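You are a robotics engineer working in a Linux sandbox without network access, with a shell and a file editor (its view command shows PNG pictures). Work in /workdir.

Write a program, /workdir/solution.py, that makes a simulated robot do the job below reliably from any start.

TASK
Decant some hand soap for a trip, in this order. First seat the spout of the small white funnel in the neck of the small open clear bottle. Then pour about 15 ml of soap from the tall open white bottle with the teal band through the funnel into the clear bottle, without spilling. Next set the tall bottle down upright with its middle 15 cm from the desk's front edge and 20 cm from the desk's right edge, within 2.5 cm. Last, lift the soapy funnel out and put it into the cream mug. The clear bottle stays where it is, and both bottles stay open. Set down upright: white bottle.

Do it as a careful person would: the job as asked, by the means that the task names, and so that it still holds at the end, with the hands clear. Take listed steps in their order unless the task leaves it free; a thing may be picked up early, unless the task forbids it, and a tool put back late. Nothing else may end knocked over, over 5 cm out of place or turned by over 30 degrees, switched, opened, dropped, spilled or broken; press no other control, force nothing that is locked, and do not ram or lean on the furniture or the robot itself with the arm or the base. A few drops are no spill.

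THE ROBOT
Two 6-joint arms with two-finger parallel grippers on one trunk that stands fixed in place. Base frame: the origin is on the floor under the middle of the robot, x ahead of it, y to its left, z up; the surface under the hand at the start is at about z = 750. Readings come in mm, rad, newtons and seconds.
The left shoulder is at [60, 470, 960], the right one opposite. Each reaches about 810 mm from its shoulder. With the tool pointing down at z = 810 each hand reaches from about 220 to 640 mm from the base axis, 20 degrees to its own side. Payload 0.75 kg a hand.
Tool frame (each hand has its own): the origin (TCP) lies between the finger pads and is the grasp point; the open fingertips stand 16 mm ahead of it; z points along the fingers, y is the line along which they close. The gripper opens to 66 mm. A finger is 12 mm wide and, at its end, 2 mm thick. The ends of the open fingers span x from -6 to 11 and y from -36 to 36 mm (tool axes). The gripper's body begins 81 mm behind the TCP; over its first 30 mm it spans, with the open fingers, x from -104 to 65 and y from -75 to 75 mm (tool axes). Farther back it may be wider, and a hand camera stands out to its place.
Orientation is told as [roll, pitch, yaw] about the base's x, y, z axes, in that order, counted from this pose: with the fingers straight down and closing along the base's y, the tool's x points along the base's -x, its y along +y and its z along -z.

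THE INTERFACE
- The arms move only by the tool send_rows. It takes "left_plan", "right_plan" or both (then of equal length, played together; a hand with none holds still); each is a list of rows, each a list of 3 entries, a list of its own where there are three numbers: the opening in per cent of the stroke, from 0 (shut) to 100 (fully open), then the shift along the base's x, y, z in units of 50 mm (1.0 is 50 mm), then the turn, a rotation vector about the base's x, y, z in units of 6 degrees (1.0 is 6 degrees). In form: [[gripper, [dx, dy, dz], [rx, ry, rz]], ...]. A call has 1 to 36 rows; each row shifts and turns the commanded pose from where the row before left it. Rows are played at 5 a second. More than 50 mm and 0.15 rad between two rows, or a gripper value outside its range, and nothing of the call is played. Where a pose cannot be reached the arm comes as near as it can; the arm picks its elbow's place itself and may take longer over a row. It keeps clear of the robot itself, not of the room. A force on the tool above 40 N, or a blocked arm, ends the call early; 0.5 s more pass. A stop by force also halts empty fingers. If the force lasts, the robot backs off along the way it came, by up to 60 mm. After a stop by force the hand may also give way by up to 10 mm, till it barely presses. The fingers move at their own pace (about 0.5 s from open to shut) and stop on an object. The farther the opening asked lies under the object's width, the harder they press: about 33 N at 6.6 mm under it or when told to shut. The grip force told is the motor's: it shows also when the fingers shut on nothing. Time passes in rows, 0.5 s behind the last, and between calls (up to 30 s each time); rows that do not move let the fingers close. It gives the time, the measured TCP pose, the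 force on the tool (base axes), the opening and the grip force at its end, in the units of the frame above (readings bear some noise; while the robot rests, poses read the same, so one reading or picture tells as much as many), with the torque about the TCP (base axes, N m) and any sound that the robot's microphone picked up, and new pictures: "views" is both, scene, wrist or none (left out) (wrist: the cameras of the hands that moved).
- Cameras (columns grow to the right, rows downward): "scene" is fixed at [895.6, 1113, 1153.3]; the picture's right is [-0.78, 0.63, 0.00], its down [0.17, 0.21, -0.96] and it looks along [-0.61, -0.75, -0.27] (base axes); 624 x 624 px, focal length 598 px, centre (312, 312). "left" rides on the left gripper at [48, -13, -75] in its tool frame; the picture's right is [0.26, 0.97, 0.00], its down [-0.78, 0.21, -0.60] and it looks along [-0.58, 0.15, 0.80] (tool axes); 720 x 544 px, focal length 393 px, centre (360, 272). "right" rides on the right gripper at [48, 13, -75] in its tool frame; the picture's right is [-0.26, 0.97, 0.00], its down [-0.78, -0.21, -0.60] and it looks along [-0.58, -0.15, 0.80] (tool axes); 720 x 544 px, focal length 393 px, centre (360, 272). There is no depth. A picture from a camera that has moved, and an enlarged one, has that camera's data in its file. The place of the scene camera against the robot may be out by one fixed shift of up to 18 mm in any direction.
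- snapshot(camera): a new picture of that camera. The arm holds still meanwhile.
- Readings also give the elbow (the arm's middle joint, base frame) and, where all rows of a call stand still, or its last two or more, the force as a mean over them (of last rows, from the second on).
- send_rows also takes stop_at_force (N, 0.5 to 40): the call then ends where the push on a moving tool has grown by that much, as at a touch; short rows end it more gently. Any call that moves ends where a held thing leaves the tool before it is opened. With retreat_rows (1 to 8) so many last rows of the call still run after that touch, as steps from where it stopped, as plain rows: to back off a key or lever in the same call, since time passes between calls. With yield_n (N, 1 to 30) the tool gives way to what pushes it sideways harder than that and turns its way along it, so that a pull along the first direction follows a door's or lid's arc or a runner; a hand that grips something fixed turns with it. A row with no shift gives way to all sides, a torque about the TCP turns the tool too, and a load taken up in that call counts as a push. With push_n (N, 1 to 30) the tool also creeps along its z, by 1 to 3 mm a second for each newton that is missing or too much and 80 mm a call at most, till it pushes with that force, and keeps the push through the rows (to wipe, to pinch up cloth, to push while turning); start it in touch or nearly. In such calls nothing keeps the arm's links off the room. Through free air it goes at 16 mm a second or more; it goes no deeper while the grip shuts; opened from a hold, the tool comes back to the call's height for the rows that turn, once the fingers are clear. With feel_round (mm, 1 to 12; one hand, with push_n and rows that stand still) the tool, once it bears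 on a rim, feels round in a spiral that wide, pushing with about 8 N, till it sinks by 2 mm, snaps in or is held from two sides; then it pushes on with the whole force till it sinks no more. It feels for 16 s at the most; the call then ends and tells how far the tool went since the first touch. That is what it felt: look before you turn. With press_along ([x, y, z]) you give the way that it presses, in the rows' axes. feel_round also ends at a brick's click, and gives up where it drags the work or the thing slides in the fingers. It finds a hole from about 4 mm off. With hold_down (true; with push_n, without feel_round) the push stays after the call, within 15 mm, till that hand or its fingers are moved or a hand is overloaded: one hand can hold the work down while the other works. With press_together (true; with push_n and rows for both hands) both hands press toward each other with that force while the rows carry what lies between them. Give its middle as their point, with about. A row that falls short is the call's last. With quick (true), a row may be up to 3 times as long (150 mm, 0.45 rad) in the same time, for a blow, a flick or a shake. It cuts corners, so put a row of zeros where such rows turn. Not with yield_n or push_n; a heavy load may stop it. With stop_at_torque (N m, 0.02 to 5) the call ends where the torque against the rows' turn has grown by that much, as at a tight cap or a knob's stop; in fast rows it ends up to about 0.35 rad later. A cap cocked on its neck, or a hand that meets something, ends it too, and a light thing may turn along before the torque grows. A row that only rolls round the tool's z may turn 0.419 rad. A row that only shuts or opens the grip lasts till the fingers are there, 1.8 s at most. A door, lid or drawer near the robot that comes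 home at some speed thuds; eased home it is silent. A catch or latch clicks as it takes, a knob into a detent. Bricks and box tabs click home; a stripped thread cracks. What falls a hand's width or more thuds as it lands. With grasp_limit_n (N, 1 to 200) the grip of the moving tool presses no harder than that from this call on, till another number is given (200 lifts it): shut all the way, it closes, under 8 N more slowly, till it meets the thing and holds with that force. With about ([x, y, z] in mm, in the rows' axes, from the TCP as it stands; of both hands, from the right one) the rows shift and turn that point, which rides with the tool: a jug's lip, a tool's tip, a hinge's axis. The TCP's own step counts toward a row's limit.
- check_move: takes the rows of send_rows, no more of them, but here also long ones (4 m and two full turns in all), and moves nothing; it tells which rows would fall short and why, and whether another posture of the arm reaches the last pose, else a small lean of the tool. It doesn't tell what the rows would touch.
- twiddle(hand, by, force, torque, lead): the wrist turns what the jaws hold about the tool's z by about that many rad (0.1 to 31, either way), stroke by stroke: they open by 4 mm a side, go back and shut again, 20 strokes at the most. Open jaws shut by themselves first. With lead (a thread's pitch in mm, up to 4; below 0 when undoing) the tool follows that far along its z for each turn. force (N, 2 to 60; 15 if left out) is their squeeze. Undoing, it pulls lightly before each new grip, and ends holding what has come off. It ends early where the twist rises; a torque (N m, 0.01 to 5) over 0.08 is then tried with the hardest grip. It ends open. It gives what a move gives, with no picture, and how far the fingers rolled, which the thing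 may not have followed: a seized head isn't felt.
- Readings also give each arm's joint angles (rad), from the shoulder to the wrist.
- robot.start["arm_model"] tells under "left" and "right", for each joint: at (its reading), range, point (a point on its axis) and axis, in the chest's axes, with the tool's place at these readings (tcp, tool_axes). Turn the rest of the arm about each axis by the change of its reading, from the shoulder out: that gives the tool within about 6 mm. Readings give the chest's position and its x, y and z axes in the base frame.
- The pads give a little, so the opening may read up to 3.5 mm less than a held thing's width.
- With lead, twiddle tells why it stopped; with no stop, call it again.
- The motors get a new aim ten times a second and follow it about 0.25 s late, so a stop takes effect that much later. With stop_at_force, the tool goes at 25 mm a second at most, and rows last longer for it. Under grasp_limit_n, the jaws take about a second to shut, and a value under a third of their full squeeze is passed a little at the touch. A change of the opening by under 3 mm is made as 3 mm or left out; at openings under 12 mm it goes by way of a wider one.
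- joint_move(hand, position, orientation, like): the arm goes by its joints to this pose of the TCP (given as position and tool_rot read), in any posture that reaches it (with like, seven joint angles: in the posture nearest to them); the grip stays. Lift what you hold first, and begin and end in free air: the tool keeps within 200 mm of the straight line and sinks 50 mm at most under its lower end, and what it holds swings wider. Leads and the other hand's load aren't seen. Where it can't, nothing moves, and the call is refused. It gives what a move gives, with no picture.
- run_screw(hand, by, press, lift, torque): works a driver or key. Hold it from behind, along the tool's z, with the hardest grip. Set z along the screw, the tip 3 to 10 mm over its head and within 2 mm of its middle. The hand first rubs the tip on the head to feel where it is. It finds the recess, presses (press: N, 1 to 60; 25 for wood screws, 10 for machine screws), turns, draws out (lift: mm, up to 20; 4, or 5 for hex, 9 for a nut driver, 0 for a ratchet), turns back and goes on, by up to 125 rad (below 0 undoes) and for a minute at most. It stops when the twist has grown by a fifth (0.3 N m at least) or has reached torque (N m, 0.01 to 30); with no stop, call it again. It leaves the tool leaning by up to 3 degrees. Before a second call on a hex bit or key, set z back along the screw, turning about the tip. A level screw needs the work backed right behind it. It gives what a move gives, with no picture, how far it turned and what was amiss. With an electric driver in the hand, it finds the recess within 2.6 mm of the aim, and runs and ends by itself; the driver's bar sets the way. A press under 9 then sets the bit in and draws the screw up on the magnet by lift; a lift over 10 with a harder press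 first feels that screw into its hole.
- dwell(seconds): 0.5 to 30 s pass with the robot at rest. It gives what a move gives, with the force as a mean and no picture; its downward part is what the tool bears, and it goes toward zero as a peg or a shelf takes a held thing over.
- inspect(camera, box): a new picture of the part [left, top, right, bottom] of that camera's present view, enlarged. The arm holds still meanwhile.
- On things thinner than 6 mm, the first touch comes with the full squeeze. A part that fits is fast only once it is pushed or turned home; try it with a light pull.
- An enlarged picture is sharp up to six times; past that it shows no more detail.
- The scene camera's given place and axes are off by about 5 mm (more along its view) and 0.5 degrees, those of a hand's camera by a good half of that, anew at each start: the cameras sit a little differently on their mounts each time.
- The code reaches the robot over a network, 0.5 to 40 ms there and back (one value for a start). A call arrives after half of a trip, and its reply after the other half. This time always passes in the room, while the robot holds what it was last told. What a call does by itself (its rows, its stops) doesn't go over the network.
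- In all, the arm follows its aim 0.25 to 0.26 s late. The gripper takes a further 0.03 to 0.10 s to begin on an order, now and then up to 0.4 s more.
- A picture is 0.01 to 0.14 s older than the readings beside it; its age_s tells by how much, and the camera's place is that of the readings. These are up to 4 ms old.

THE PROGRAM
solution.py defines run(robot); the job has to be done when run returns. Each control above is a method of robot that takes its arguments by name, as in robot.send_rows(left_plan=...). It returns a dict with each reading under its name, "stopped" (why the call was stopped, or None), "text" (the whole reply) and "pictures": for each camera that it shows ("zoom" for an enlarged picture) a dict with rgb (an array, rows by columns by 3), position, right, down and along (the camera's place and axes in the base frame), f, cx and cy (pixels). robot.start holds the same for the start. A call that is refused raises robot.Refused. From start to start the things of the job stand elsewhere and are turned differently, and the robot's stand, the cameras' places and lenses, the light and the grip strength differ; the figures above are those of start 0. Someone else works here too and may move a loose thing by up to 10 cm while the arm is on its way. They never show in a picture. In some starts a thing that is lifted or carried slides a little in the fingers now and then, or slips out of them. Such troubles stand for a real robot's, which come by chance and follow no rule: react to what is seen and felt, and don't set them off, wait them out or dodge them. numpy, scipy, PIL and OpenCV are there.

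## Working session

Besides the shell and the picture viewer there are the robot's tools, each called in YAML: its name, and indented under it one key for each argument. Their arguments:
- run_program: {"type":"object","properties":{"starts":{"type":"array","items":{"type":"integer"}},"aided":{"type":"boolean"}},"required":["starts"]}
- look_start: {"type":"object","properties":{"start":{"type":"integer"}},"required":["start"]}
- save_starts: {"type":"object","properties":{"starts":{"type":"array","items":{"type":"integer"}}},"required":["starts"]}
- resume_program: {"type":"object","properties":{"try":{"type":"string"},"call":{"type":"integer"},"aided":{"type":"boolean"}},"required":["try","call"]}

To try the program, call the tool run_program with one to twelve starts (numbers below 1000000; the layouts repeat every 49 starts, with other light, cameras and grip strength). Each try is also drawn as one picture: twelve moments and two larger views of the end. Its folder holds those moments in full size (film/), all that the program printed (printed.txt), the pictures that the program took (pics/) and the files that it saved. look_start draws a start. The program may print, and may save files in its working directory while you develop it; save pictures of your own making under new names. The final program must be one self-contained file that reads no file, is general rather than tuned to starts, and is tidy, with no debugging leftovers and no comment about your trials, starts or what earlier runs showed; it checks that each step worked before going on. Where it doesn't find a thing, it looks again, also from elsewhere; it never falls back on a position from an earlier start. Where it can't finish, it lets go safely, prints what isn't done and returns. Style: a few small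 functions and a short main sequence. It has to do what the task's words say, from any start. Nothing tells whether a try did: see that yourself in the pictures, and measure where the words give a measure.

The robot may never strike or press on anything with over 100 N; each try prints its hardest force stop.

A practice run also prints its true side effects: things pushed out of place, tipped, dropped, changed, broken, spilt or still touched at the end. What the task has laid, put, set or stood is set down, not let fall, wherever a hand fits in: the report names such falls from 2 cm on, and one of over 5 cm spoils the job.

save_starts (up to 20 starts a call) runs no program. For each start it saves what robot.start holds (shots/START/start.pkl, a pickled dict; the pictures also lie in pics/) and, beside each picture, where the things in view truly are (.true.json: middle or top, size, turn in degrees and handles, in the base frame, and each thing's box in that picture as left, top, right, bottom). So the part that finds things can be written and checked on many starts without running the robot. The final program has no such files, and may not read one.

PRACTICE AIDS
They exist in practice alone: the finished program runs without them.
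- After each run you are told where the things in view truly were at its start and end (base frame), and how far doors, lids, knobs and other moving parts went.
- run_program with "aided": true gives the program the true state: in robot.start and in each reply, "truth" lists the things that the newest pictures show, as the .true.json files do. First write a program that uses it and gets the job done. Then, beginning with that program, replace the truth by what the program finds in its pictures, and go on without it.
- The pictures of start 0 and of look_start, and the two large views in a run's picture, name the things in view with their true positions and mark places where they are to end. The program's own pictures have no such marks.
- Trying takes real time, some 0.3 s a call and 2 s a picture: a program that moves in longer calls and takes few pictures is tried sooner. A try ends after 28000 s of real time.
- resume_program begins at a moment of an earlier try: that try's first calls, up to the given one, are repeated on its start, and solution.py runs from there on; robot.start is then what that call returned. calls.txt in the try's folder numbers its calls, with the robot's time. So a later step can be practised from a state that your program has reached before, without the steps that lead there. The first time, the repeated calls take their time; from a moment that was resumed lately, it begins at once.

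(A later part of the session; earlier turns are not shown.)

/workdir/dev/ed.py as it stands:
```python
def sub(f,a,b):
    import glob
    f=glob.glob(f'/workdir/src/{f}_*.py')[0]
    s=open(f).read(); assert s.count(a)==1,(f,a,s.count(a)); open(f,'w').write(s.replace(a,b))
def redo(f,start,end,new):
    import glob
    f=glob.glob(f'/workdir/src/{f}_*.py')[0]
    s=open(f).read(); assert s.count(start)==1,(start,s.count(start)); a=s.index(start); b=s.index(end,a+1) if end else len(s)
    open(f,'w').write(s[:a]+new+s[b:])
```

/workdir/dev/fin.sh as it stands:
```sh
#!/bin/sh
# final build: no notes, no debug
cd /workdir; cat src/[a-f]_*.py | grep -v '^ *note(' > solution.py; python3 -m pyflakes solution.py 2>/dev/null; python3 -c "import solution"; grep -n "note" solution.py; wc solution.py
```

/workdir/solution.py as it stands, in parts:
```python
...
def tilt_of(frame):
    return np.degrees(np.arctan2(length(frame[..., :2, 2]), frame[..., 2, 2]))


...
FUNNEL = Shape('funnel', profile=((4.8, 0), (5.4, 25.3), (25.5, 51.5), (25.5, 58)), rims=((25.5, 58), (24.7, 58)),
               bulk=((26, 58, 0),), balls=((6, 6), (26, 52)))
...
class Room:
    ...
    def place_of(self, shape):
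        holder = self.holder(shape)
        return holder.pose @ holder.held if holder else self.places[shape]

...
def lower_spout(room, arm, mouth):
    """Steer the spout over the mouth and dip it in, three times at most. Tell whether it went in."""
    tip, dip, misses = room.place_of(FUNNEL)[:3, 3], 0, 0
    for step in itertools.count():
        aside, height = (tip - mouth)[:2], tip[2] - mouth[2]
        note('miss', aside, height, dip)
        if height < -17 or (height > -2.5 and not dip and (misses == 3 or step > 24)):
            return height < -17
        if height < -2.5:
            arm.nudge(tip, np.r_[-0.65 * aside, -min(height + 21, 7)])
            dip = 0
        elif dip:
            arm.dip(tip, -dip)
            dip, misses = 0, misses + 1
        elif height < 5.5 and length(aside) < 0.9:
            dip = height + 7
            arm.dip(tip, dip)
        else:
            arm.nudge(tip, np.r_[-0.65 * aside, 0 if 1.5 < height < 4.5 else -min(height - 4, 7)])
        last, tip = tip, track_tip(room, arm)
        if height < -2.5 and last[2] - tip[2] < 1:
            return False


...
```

```bash
cd /workdir; export PYTHONPATH=$PYTHONPATH:dev; python3 - <<'EOF'
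from ed import *
sub('e','''        if height < -17 or (height > -2.5 and not dip and (misses == 3 or step > 24)):
''','''        allowed = 1 if tilt_of(room.place_of(FUNNEL)) > 5 else 3  # a funnel gone askew would push the bottle over
        if height < -17 or (height > -2.5 and not dip and (misses >= allowed or step > 24)):
''')
EOF
sh dev/fin.sh; python3 dev/unused.py; grep -n "def lower_spout" -A50 solution.py; wc -l solution.py
```

```text
 1240  8179 63500 solution.py
def run
max line 120
984:def lower_spout(room, arm, mouth):
985-    """Steer the spout over the mouth and dip it in, three times at most. Tell whether it went in."""
986-    tip, dip, misses = room.place_of(FUNNEL)[:3, 3], 0, 0
987-    for step in itertools.count():
988-        aside, height = (tip - mouth)[:2], tip[2] - mouth[2]
989-        allowed = 1 if tilt_of(room.place_of(FUNNEL)) > 5 else 3  # a funnel gone askew would push the bottle over
990-        if height < -17 or (height > -2.5 and not dip and (misses >= allowed or step > 24)):
991-            return height < -17
992-        if height < -2.5:
993-            arm.nudge(tip, np.r_[-0.65 * aside, -min(height + 21, 7)])
994-            dip = 0
995-        elif dip:
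996-            arm.dip(tip, -dip)
997-            dip, misses = 0, misses + 1
998-        elif height < 5.5 and length(aside) < 0.9:
999-            dip = height + 7
1000-            arm.dip(tip, dip)
1001-        else:
1002-            arm.nudge(tip, np.r_[-0.65 * aside, 0 if 1.5 < height < 4.5 else -min(height - 4, 7)])
1003-        last, tip = tip, track_tip(room, arm)
1004-        if height < -2.5 and last[2] - tip[2] < 1:
1005-            return False
1006-
1007-
1008-def seat_funnel(room):
1009-    """Put the spout into the neck. It is a close fit: where it catches on the rim, turn the funnel and aim anew."""
1010-    if is_seated(room):
1011-        return
1012-    arm, turns = room.holder(FUNNEL) or pick_funnel(room, CLEAR, 90, 0, 45, 9), YAWS
1013-    for _ in range(6):
1014-        seat = carry(room.places[CLEAR], SEATED * UP)
1015-        room.travel(arm, raised(upright(room, arm, seat, turns, [CLEAR, arm.other]), 66))
1016-        arm.move(levelled(room.see(arm, FUNNEL, 4, 0.08), seat + 44 * UP) @ np.linalg.inv(arm.held), 6, within=3)
1017-        arm.settle()
1018-        mouth = sight_neck(room, arm)
1019-        if lower_spout(room, arm, mouth):
1020-            release(room, arm, backed(arm.pose, 60))
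1021-            return check_seat(room, arm.other)
1022-        draw_out(room, arm, mouth[2] - room.place_of(FUNNEL)[2, 3])
1023-        room.park(arm.other)
1024-        turns = yaw_of(arm.pose) - bearing(seat - arm.shoulder) + np.array([-18, 18])
1025-    raise Trouble('the spout does not go into the neck')
1026-
1027-
1028-def check_seat(room, arm):
1029-    room.see(arm, CLEAR, 4)
1030-    room.see(arm, FUNNEL, 4, 0.04)
1031-    if not is_seated(room):
1032-        raise Trouble('the funnel does not sit in the neck')
1033-
1034-
1240 solution.py
```

run_program:
  starts: [195,196,197,198,199,200,201,202,203,204,205,206]

```text
start 195: the program ran to its end; ended at 472 s after 330 calls; force stops 0; side effects: none; picture: runs/069_start195/film.png
truly, at the start (base frame, mm): small funnel middle [336.0, 95.0, 779.0], turned -178.0 degrees; travel spray bottle middle [490.0, -46.0, 789.0], turned -134.0 degrees; soap refill bottle middle [395.0, -135.0, 840.0], turned -14.0 degrees; desk front top [320.0, 230.0, 750.0], turned -90.0 degrees; mug middle [394.0, 244.0, 797.0], turned 54.0 degrees; refill cap middle [500.0, -280.0, 759.0], turned -90.0 degrees; clear sprayer hood middle [620.0, -49.0, 836.0], turned -90.0 degrees; sprayer button middle [620.0, -49.0, 837.0], slid to -0.0 (shut 0.0, open 4.0); sprayer top middle [620.0, -49.0, 790.0], turned -90.0 degrees; crumpled tissue middle [622.0, 269.0, 757.0], its own corners [[555.0, 282.0, 760.0], [608.0, 205.0, 758.0], [688.0, 249.0, 756.0], [653.0, 336.0, 755.0]], 74% lying open; hand soap pump middle [726.0, -236.0, 937.0], slid to -0.0 (shut 0.0, open 13.0)
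truly, at the end (base frame, mm): small funnel middle [383.0, 231.0, 785.0], turned 117.0 degrees; travel spray bottle middle [491.0, -46.0, 789.0], turned -133.0 degrees; soap refill bottle middle [343.0, -196.0, 840.0], turned -12.0 degrees; desk front top [320.0, 230.0, 750.0], turned -90.0 degrees; mug middle [394.0, 243.0, 797.0], turned 54.0 degrees; refill cap middle [500.0, -280.0, 759.0], turned -90.0 degrees
truly, parts that move: sprayer button slides from 0 (shut) to 4 (open) mm: -0 at the start, -0 to -0 on the way, -0 at the end; hand soap pump slides from 0 (shut) to 13 (open) mm: -0 at the start, -0 to -0 on the way, -0 at the end; right desk drawer slides from 0 (shut) to 350 (open) mm: 0 at the start, 0 to 0 on the way, 0 at the end
done, 15 ml poured

start 196: the program ran to its end; ended at 408 s after 259 calls; force stops 0; side effects: none; picture: runs/069_start196/film.png
truly, at the start (base frame, mm): small funnel middle [440.0, 28.0, 779.0], turned 177.0 degrees; travel spray bottle middle [543.0, -57.0, 789.0], turned -28.0 degrees; soap refill bottle middle [492.0, -137.0, 840.0], turned 0.0 degrees; desk front top [370.0, 230.0, 750.0], turned -90.0 degrees; mug middle [353.0, 155.0, 797.0], turned -54.0 degrees; refill cap middle [550.0, -280.0, 759.0], turned -90.0 degrees; clear sprayer hood middle [670.0, -49.0, 836.0], turned -90.0 degrees; sprayer button middle [670.0, -49.0, 837.0], slid to -0.0 (shut 0.0, open 4.0); sprayer top middle [670.0, -50.0, 790.0], turned -90.0 degrees; hand soap pump middle [776.0, -236.0, 937.0], slid to -0.0 (shut 0.0, open 13.0); hand soap bottle collar middle [784.0, -243.0, 836.0], turned -132.0 degrees
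truly, at the end (base frame, mm): small funnel middle [341.0, 169.0, 786.0], turned 85.0 degrees; travel spray bottle middle [541.0, -56.0, 789.0], turned -24.0 degrees; soap refill bottle middle [393.0, -199.0, 840.0], turned 2.0 degrees; desk front top [370.0, 230.0, 750.0], turned -90.0 degrees; mug middle [353.0, 155.0, 797.0], turned -54.0 degrees
truly, parts that move: sprayer button slides from 0 (shut) to 4 (open) mm: -0 at the start, -0 to -0 on the way, -0 at the end; hand soap pump slides from 0 (shut) to 13 (open) mm: -0 at the start, -0 to -0 on the way, -0 at the end; right desk drawer slides from 0 (shut) to 350 (open) mm: 0 at the start, 0 to 0 on the way, 0 at the end
done, 16 ml poured

start 197: the program ran to its end; ended at 397 s after 249 calls; force stops 0; side effects: none; picture: runs/069_start197/film.png
truly, at the start (base frame, mm): small funnel middle [372.0, 129.0, 779.0], turned 49.0 degrees; travel spray bottle middle [437.0, -39.0, 789.0], turned -177.0 degrees; soap refill bottle middle [356.0, -108.0, 840.0], turned 47.0 degrees; desk front top [270.0, 280.0, 750.0], turned -90.0 degrees; mug middle [369.0, 252.0, 797.0], turned -177.0 degrees; refill cap middle [450.0, -230.0, 759.0], turned -90.0 degrees; sprayer top middle [570.0, 0.0, 790.0], turned -90.0 degrees; hand soap pump middle [676.0, -186.0, 937.0], slid to -0.0 (shut 0.0, open 13.0); hand soap bottle collar middle [684.0, -193.0, 836.0], turned -132.0 degrees; pointed cap middle [676.0, -65.0, 841.0], turned -90.0 degrees; round cap middle [683.0, -100.0, 829.0], turned -82.0 degrees; crumpled tissue middle [572.0, 319.0, 757.0], its own corners [[505.0, 332.0, 760.0], [558.0, 255.0, 758.0], [638.0, 299.0, 756.0], [603.0, 386.0, 755.0]], 74% lying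 open; hand soap bottle middle [684.0, -193.0, 828.0], turned -132.0 degrees; saline bottle middle [676.0, -65.0, 787.0], turned -90.0 degrees; cooling lotion bottle middle [683.0, -100.0, 788.0], turned -82.0 degrees
truly, at the end (base frame, mm): small funnel middle [382.0, 256.0, 775.0], turned -63.0 degrees; travel spray bottle middle [436.0, -38.0, 789.0], turned -175.0 degrees; soap refill bottle middle [287.0, -153.0, 840.0], turned 60.0 degrees; desk front top [270.0, 280.0, 750.0], turned -90.0 degrees; mug middle [369.0, 252.0, 797.0], turned -177.0 degrees; refill cap middle [450.0, -230.0, 759.0], turned -90.0 degrees
truly, parts that move: hand soap pump slides from 0 (shut) to 13 (open) mm: -0 at the start, -0 to -0 on the way, -0 at the end; sprayer button slides from 0 (shut) to 4 (open) mm: -0 at the start, -0 to -0 on the way, -0 at the end; left desk drawer slides from 0 (shut) to 350 (open) mm: 0 at the start, 0 to 0 on the way, 0 at the end
done, 14 ml poured

start 198: the program ran to its end; ended at 557 s after 341 calls; force stops 0; side effects: none; picture: runs/069_start198/film.png
truly, at the start (base frame, mm): small funnel middle [392.0, 174.0, 779.0], turned 169.0 degrees; travel spray bottle middle [446.0, 17.0, 789.0], turned -49.0 degrees; soap refill bottle middle [344.0, -110.0, 840.0], turned 13.0 degrees; desk front top [270.0, 280.0, 750.0], turned -90.0 degrees; mug middle [305.0, 318.0, 797.0], turned -91.0 degrees; clear sprayer hood middle [570.0, 1.0, 836.0], turned -90.0 degrees; sprayer button middle [570.0, 1.0, 837.0], slid to -0.0 (shut 0.0, open 4.0); refill cap middle [450.0, -230.0, 759.0], turned -90.0 degrees; sprayer top middle [570.0, 1.0, 790.0], turned -90.0 degrees; hand soap pump middle [676.0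, -186.0, 937.0], slid to -0.0 (shut 0.0, open 13.0)
truly, at the end (base frame, mm): small funnel middle [302.0, 342.0, 775.0], turned 69.0 degrees; travel spray bottle middle [446.0, 17.0, 789.0], turned -49.0 degrees; soap refill bottle middle [286.0, -153.0, 840.0], turned 30.0 degrees; desk front top [270.0, 280.0, 750.0], turned -90.0 degrees; mug middle [304.0, 318.0, 797.0], turned -90.0 degrees; refill cap middle [450.0, -230.0, 759.0], turned -90.0 degrees
truly, parts that move: sprayer button slides from 0 (shut) to 4 (open) mm: -0 at the start, -0 to -0 on the way, -0 at the end; hand soap pump slides from 0 (shut) to 13 (open) mm: -0 at the start, -0 to -0 on the way, -0 at the end
pour: the tall bottle has slid in the fingers
done, 15 ml poured

start 199: the program ran to its end; ended at 775 s after 535 calls; force stops 0; side effects: none; picture: runs/069_start199/film.png
truly, at the start (base frame, mm): small funnel middle [432.0, 57.0, 779.0], turned 1.0 degrees; travel spray bottle middle [496.0, -21.0, 789.0], turned 145.0 degrees; soap refill bottle middle [425.0, -87.0, 840.0], turned 92.0 degrees; desk front top [320.0, 280.0, 750.0], turned -90.0 degrees; mug middle [352.0, 178.0, 797.0], turned -112.0 degrees; refill cap middle [500.0, -230.0, 759.0], turned -90.0 degrees; clear sprayer hood middle [620.0, 1.0, 836.0], turned -90.0 degrees; sprayer button middle [620.0, 1.0, 837.0], slid to -0.0 (shut 0.0, open 4.0); sprayer top middle [620.0, 1.0, 790.0], turned -90.0 degrees; hand soap pump middle [726.0, -186.0, 937.0], slid to -0.0 (shut 0.0, open 13.0)
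truly, at the end (base frame, mm): small funnel middle [352.0, 199.0, 775.0], turned -86.0 degrees; travel spray bottle middle [496.0, -22.0, 789.0], turned 147.0 degrees; soap refill bottle middle [340.0, -149.0, 840.0], turned 98.0 degrees; desk front top [320.0, 280.0, 750.0], turned -90.0 degrees; mug middle [349.0, 178.0, 797.0], turned -111.0 degrees; refill cap middle [500.0, -230.0, 759.0], turned -90.0 degrees
truly, parts that move: sprayer button slides from 0 (shut) to 4 (open) mm: -0 at the start, -0 to -0 on the way, -0 at the end; hand soap pump slides from 0 (shut) to 13 (open) mm: -0 at the start, -0 to -0 on the way, -0 at the end; right desk drawer slides from 0 (shut) to 350 (open) mm: 0 at the start, 0 to 0 on the way, 0 at the end
pour: the tall bottle has slid in the fingers
done, 15 ml poured

start 200: the program ran to its end; ended at 536 s after 370 calls; force stops 0; side effects: none; picture: runs/069_start200/film.png
truly, at the start (base frame, mm): small funnel middle [444.0, 113.0, 779.0], turned -52.0 degrees; travel spray bottle middle [501.0, -80.0, 789.0], turned 125.0 degrees; soap refill bottle middle [404.0, -135.0, 840.0], turned 29.0 degrees; desk front top [320.0, 230.0, 750.0], turned -90.0 degrees; mug middle [307.0, 81.0, 797.0], turned -93.0 degrees; clear sprayer hood middle [620.0, -49.0, 836.0], turned -90.0 degrees; sprayer button middle [620.0, -49.0, 837.0], slid to -0.0 (shut 0.0, open 4.0); sprayer top middle [620.0, -50.0, 790.0], turned -90.0 degrees; crumpled tissue middle [622.0, 269.0, 757.0], its own corners [[555.0, 282.0, 760.0], [608.0, 205.0, 758.0], [688.0, 249.0, 756.0], [653.0, 336.0, 755.0]], 74% lying open; refill cap middle [500.0, -280.0, 759.0], turned -90.0 degrees
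truly, at the end (base frame, mm): small funnel middle [305.0, 98.0, 786.0], turned -9.0 degrees; travel spray bottle middle [495.0, -84.0, 789.0], turned 122.0 degrees; soap refill bottle middle [337.0, -210.0, 840.0], turned 34.0 degrees; desk front top [320.0, 230.0, 750.0], turned -90.0 degrees; mug middle [306.0, 81.0, 797.0], turned -94.0 degrees; refill cap middle [500.0, -280.0, 759.0], turned -90.0 degrees
truly, parts that move: sprayer button slides from 0 (shut) to 4 (open) mm: -0 at the start, -0 to -0 on the way, -0 at the end; right desk drawer slides from 0 (shut) to 350 (open) mm: 0 at the start, 0 to 0 on the way, 0 at the end; hand soap pump slides from 0 (shut) to 13 (open) mm: -0 at the start, -0 to -0 on the way, -0 at the end
done, 16 ml poured

start 201: the program ran to its end; ended at 416 s after 278 calls; force stops 0; side effects: none; picture: runs/069_start201/film.png
truly, at the start (base frame, mm): small funnel middle [352.0, 81.0, 779.0], turned 100.0 degrees; travel spray bottle middle [445.0, 4.0, 789.0], turned 113.0 degrees; soap refill bottle middle [372.0, -147.0, 840.0], turned 144.0 degrees; desk front top [270.0, 230.0, 750.0], turned -90.0 degrees; mug middle [261.0, 267.0, 797.0], turned -93.0 degrees; refill cap middle [450.0, -280.0, 759.0], turned -90.0 degrees; clear sprayer hood middle [570.0, -49.0, 836.0], turned -90.0 degrees; hand soap pump middle [676.0, -236.0, 937.0], slid to -0.0 (shut 0.0, open 13.0); sprayer top middle [570.0, -49.0, 790.0], turned -90.0 degrees; hand soap bottle collar middle [684.0, -243.0, 836.0], turned -132.0 degrees; pointed cap middle [677.0, -115.0, 841.0], turned -90.0 degrees; round cap middle [683.0, -149.0, 829.0], turned -82.0 degrees; hand soap bottle middle [684.0,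 -243.0, 828.0], turned -132.0 degrees; cooling lotion bottle middle [683.0, -149.0, 788.0], turned -82.0 degrees; saline bottle middle [677.0, -115.0, 787.0], turned -90.0 degrees; crumpled tissue middle [572.0, 269.0, 757.0], its own corners [[505.0, 282.0, 760.0], [558.0, 205.0, 758.0], [638.0, 249.0, 756.0], [603.0, 336.0, 755.0]], 74% lying open
truly, at the end (base frame, mm): small funnel middle [256.0, 289.0, 775.0], turned -161.0 degrees; travel spray bottle middle [445.0, 4.0, 789.0], turned 112.0 degrees; soap refill bottle middle [291.0, -201.0, 840.0], turned 144.0 degrees; mug middle [260.0, 267.0, 797.0], turned -93.0 degrees; refill cap middle [450.0, -280.0, 759.0], turned -90.0 degrees
truly, parts that move: hand soap pump slides from 0 (shut) to 13 (open) mm: -0 at the start, -0 to -0 on the way, -0 at the end; sprayer button slides from 0 (shut) to 4 (open) mm: -0 at the start, -0 to -0 on the way, -0 at the end
done, 15 ml poured

start 202: the program ran to its end; ended at 515 s after 299 calls; force stops 0; side effects: none; picture: runs/069_start202/film.png
truly, at the start (base frame, mm): small funnel middle [430.0, 274.0, 779.0], turned -169.0 degrees; travel spray bottle middle [521.0, -22.0, 789.0], turned -129.0 degrees; soap refill bottle middle [422.0, -96.0, 840.0], turned -92.0 degrees; desk front top [320.0, 280.0, 750.0], turned -90.0 degrees; mug middle [282.0, 260.0, 797.0], turned 43.0 degrees; clear sprayer hood middle [620.0, 1.0, 836.0], turned -90.0 degrees; sprayer button middle [620.0, 1.0, 837.0], slid to -0.0 (shut 0.0, open 4.0); sprayer top middle [620.0, 0.0, 790.0], turned -90.0 degrees; refill cap middle [500.0, -230.0, 759.0], turned -90.0 degrees; crumpled tissue middle [622.0, 319.0, 757.0], its own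 corners [[555.0, 332.0, 760.0], [608.0, 255.0, 758.0], [688.0, 299.0, 756.0], [653.0, 386.0, 755.0]], 74% lying open
truly, at the end (base frame, mm): small funnel middle [267.0, 249.0, 785.0], turned -121.0 degrees; travel spray bottle middle [521.0, -22.0, 789.0], turned -129.0 degrees; soap refill bottle middle [342.0, -148.0, 840.0], turned -85.0 degrees; desk front top [320.0, 280.0, 750.0], turned -90.0 degrees; mug middle [282.0, 260.0, 797.0], turned 43.0 degrees; refill cap middle [500.0, -230.0, 759.0], turned -90.0 degrees
truly, parts that move: sprayer button slides from 0 (shut) to 4 (open) mm: -0 at the start, -0 to -0 on the way, -0 at the end; right desk drawer slides from 0 (shut) to 350 (open) mm: 0 at the start, 0 to 0 on the way, 0 at the end; hand soap pump slides from 0 (shut) to 13 (open) mm: -0 at the start, -0 to -0 on the way, -0 at the end; laptop lid turns from 0 (shut) to 135 (open) degrees: -0 at the start, -0 to -0 on the way, -0 at the end; lamp button slides from 0 (shut) to 2 (open) mm: -0 at the start, -0 to -0 on the way, -0 at the end
seat_funnel: the funnel is not where it was
done, 15 ml poured

start 203: the program ran to its end; ended at 593 s after 407 calls; force stops 0; side effects: none; picture: runs/069_start203/film.png
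truly, at the start (base frame, mm): small funnel middle [313.0, 71.0, 779.0], turned -25.0 degrees; travel spray bottle middle [506.0, 2.0, 789.0], turned -15.0 degrees; soap refill bottle middle [413.0, -82.0, 840.0], turned 28.0 degrees; desk front top [320.0, 280.0, 750.0], turned -90.0 degrees; mug middle [301.0, 274.0, 797.0], turned -8.0 degrees; refill cap middle [500.0, -230.0, 759.0], turned -90.0 degrees; clear sprayer hood middle [620.0, 1.0, 836.0], turned -90.0 degrees; sprayer button middle [620.0, 1.0, 837.0], slid to -0.0 (shut 0.0, open 4.0); sprayer top middle [620.0, 1.0, 790.0], turned -90.0 degrees; hand soap pump middle [726.0, -186.0, 937.0], slid to -0.0 (shut 0.0, open 13.0); hand soap bottle collar middle [734.0, -193.0, 836.0], turned -132.0 degrees; pointed cap middle [727.0, -65.0, 841.0], turned -90.0 degrees; round cap middle [733.0, -99.0, 829.0], turned -82.0 degrees
truly, at the end (base frame, mm): small funnel middle [279.0, 280.0, 775.0], turned 26.0 degrees; travel spray bottle middle [507.0, 3.0, 789.0], turned -16.0 degrees; soap refill bottle middle [334.0, -147.0, 840.0], turned 39.0 degrees; desk front top [320.0, 280.0, 750.0], turned -90.0 degrees; mug middle [300.0, 273.0, 797.0], turned -8.0 degrees; refill cap middle [500.0, -230.0, 759.0], turned -90.0 degrees
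truly, parts that move: sprayer button slides from 0 (shut) to 4 (open) mm: -0 at the start, -0 to -0 on the way, -0 at the end; hand soap pump slides from 0 (shut) to 13 (open) mm: -0 at the start, -0 to -0 on the way, -0 at the end; right desk drawer slides from 0 (shut) to 350 (open) mm: 0 at the start, 0 to 0 on the way, 0 at the end
done, 14 ml poured

start 204: the program ran to its end; ended at 555 s after 366 calls; force stops 0; side effects: none; picture: runs/069_start204/film.png
truly, at the start (base frame, mm): small funnel middle [425.0, 14.0, 779.0], turned 57.0 degrees; travel spray bottle middle [492.0, -100.0, 789.0], turned 86.0 degrees; soap refill bottle middle [389.0, -206.0, 840.0], turned -133.0 degrees; desk front top [320.0, 180.0, 750.0], turned -90.0 degrees; mug middle [398.0, 211.0, 797.0], turned 93.0 degrees; clear sprayer hood middle [620.0, -99.0, 836.0], turned -90.0 degrees; sprayer button middle [620.0, -99.0, 837.0], slid to -0.0 (shut 0.0, open 4.0); sprayer top middle [620.0, -100.0, 790.0], turned -90.0 degrees; crumpled tissue middle [622.0, 219.0, 757.0], its own corners [[555.0, 232.0, 760.0], [608.0, 155.0, 758.0], [688.0, 199.0, 756.0], [653.0, 286.0, 755.0]], 74% lying open; refill cap middle [500.0, -330.0, 759.0], turned -90.0 degrees
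truly, at the end (base frame, mm): small funnel middle [394.0, 195.0, 774.0], turned 50.0 degrees; travel spray bottle middle [492.0, -100.0, 789.0], turned 87.0 degrees; soap refill bottle middle [344.0, -253.0, 840.0], turned -154.0 degrees; desk front top [320.0, 180.0, 750.0], turned -90.0 degrees; mug middle [398.0, 211.0, 797.0], turned 94.0 degrees; refill cap middle [500.0, -330.0, 759.0], turned -90.0 degrees
truly, parts that move: sprayer button slides from 0 (shut) to 4 (open) mm: -0 at the start, -0 to -0 on the way, -0 at the end; hand soap pump slides from 0 (shut) to 13 (open) mm: -0 at the start, -0 to -0 on the way, -0 at the end; right desk drawer slides from 0 (shut) to 350 (open) mm: 0 at the start, 0 to 0 on the way, 0 at the end
pour: the tall bottle has slid in the fingers
done, 15 ml poured

start 205: the program ran to its end; ended at 463 s after 312 calls; force stops 0; side effects: none; picture: runs/069_start205/film.png
truly, at the start (base frame, mm): small funnel middle [350.0, 124.0, 779.0], turned 76.0 degrees; travel spray bottle middle [545.0, 12.0, 789.0], turned 145.0 degrees; soap refill bottle middle [474.0, -104.0, 840.0], turned -111.0 degrees; desk front top [370.0, 280.0, 750.0], turned -90.0 degrees; mug middle [320.0, 296.0, 797.0], turned 171.0 degrees; refill cap middle [550.0, -230.0, 759.0], turned -90.0 degrees; clear sprayer hood middle [670.0, 1.0, 836.0], turned -90.0 degrees; sprayer button middle [670.0, 1.0, 837.0], slid to -0.0 (shut 0.0, open 4.0); sprayer top middle [670.0, 1.0, 790.0], turned -90.0 degrees
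truly, at the end (base frame, mm): small funnel middle [333.0, 296.0, 775.0], turned 51.0 degrees; travel spray bottle middle [553.0, 7.0, 789.0], turned 146.0 degrees; soap refill bottle middle [385.0, -149.0, 840.0], turned -114.0 degrees; desk front top [370.0, 280.0, 750.0], turned -90.0 degrees; mug middle [320.0, 297.0, 797.0], turned 172.0 degrees
truly, parts that move: sprayer button slides from 0 (shut) to 4 (open) mm: -0 at the start, -0 to -0 on the way, -0 at the end; right desk drawer slides from 0 (shut) to 350 (open) mm: 0 at the start, 0 to 0 on the way, 0 at the end; hand soap pump slides from 0 (shut) to 13 (open) mm: -0 at the start, -0 to -0 on the way, -0 at the end
done, 15 ml poured

start 206: the program ran to its end; ended at 459 s after 307 calls; force stops 0; side effects: none; picture: runs/069_start206/film.png
truly, at the start (base frame, mm): small funnel middle [412.0, 137.0, 779.0], turned -3.0 degrees; travel spray bottle middle [540.0, -6.0, 789.0], turned 10.0 degrees; soap refill bottle middle [437.0, -153.0, 840.0], turned 170.0 degrees; desk front top [370.0, 230.0, 750.0], turned -90.0 degrees; mug middle [291.0, 226.0, 797.0], turned -115.0 degrees; refill cap middle [550.0, -280.0, 759.0], turned -90.0 degrees; clear sprayer hood middle [670.0, -49.0, 836.0], turned -90.0 degrees; sprayer button middle [670.0, -49.0, 837.0], slid to -0.0 (shut 0.0, open 4.0); sprayer top middle [670.0, -49.0, 790.0], turned -90.0 degrees
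truly, at the end (base frame, mm): small funnel middle [294.0, 246.0, 775.0], turned -123.0 degrees; travel spray bottle middle [540.0, -6.0, 789.0], turned 10.0 degrees; soap refill bottle middle [392.0, -205.0, 840.0], turned 167.0 degrees; desk front top [370.0, 230.0, 750.0], turned -90.0 degrees; mug middle [290.0, 226.0, 797.0], turned -115.0 degrees
truly, parts that move: sprayer button slides from 0 (shut) to 4 (open) mm: -0 at the start, -0 to -0 on the way, -0 at the end; right desk drawer slides from 0 (shut) to 350 (open) mm: 0 at the start, 0 to 0 on the way, 0 at the end; hand soap pump slides from 0 (shut) to 13 (open) mm: -0 at the start, -0 to -0 on the way, -0 at the end; left desk drawer slides from 0 (shut) to 350 (open) mm: 0 at the start, 0 to 0 on the way, 0 at the end
done, 14 ml poured
```

```bash
cd /workdir; cat dev/chk.py; python3 dev/chk.py 069
```

```text
# montage per batch: last view of the soap level, and the last look into the mug
import sys,glob,os,re,numpy as np
from PIL import Image,ImageDraw
runs=sorted(glob.glob('/workdir/runs/%s_*'%sys.argv[1])); W=210
out=Image.new('RGB',(W*6,(300+W)*((len(runs)+5)//6)))
for k,r in enumerate(runs):
    c=[l.split() for l in open(r+'/calls.txt')]; c=[(int(a[0]),float(a[1]),a[3]) for a in c if a[0].isdigit()]
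    dips=[i for i in range(1,len(c)-1) if c[i][2]=='send_rows' and c[i+1][2]=='inspect' and c[i-1][2]=='inspect' and c[i-2][2]=='inspect' and 7.0<c[i][1]-c[i-1][1]<8.3]
    pics=sorted(glob.glob(r+'/pics/*.png'))
    x,y=k%6*W,k//6*(300+W)
    if dips:
        shots=[i for i in range(len(c)) if c[i][2] in('inspect','snapshot')]; assert len(shots)==len(pics)-3
        p=pics[3+shots.index(dips[-1]+1)]
        im=Image.open(p).convert('RGB'); im.thumbnail((W,300)); out.paste(im,(x,y))
    im=Image.open(pics[-1]).convert('RGB'); im.thumbnail((W,W)); out.paste(im,(x,y+300))
    ImageDraw.Draw(out).text((x+3,y+3),r[-8:],fill=(255,255,0))
out.save('/workdir/dev/m.png')
```

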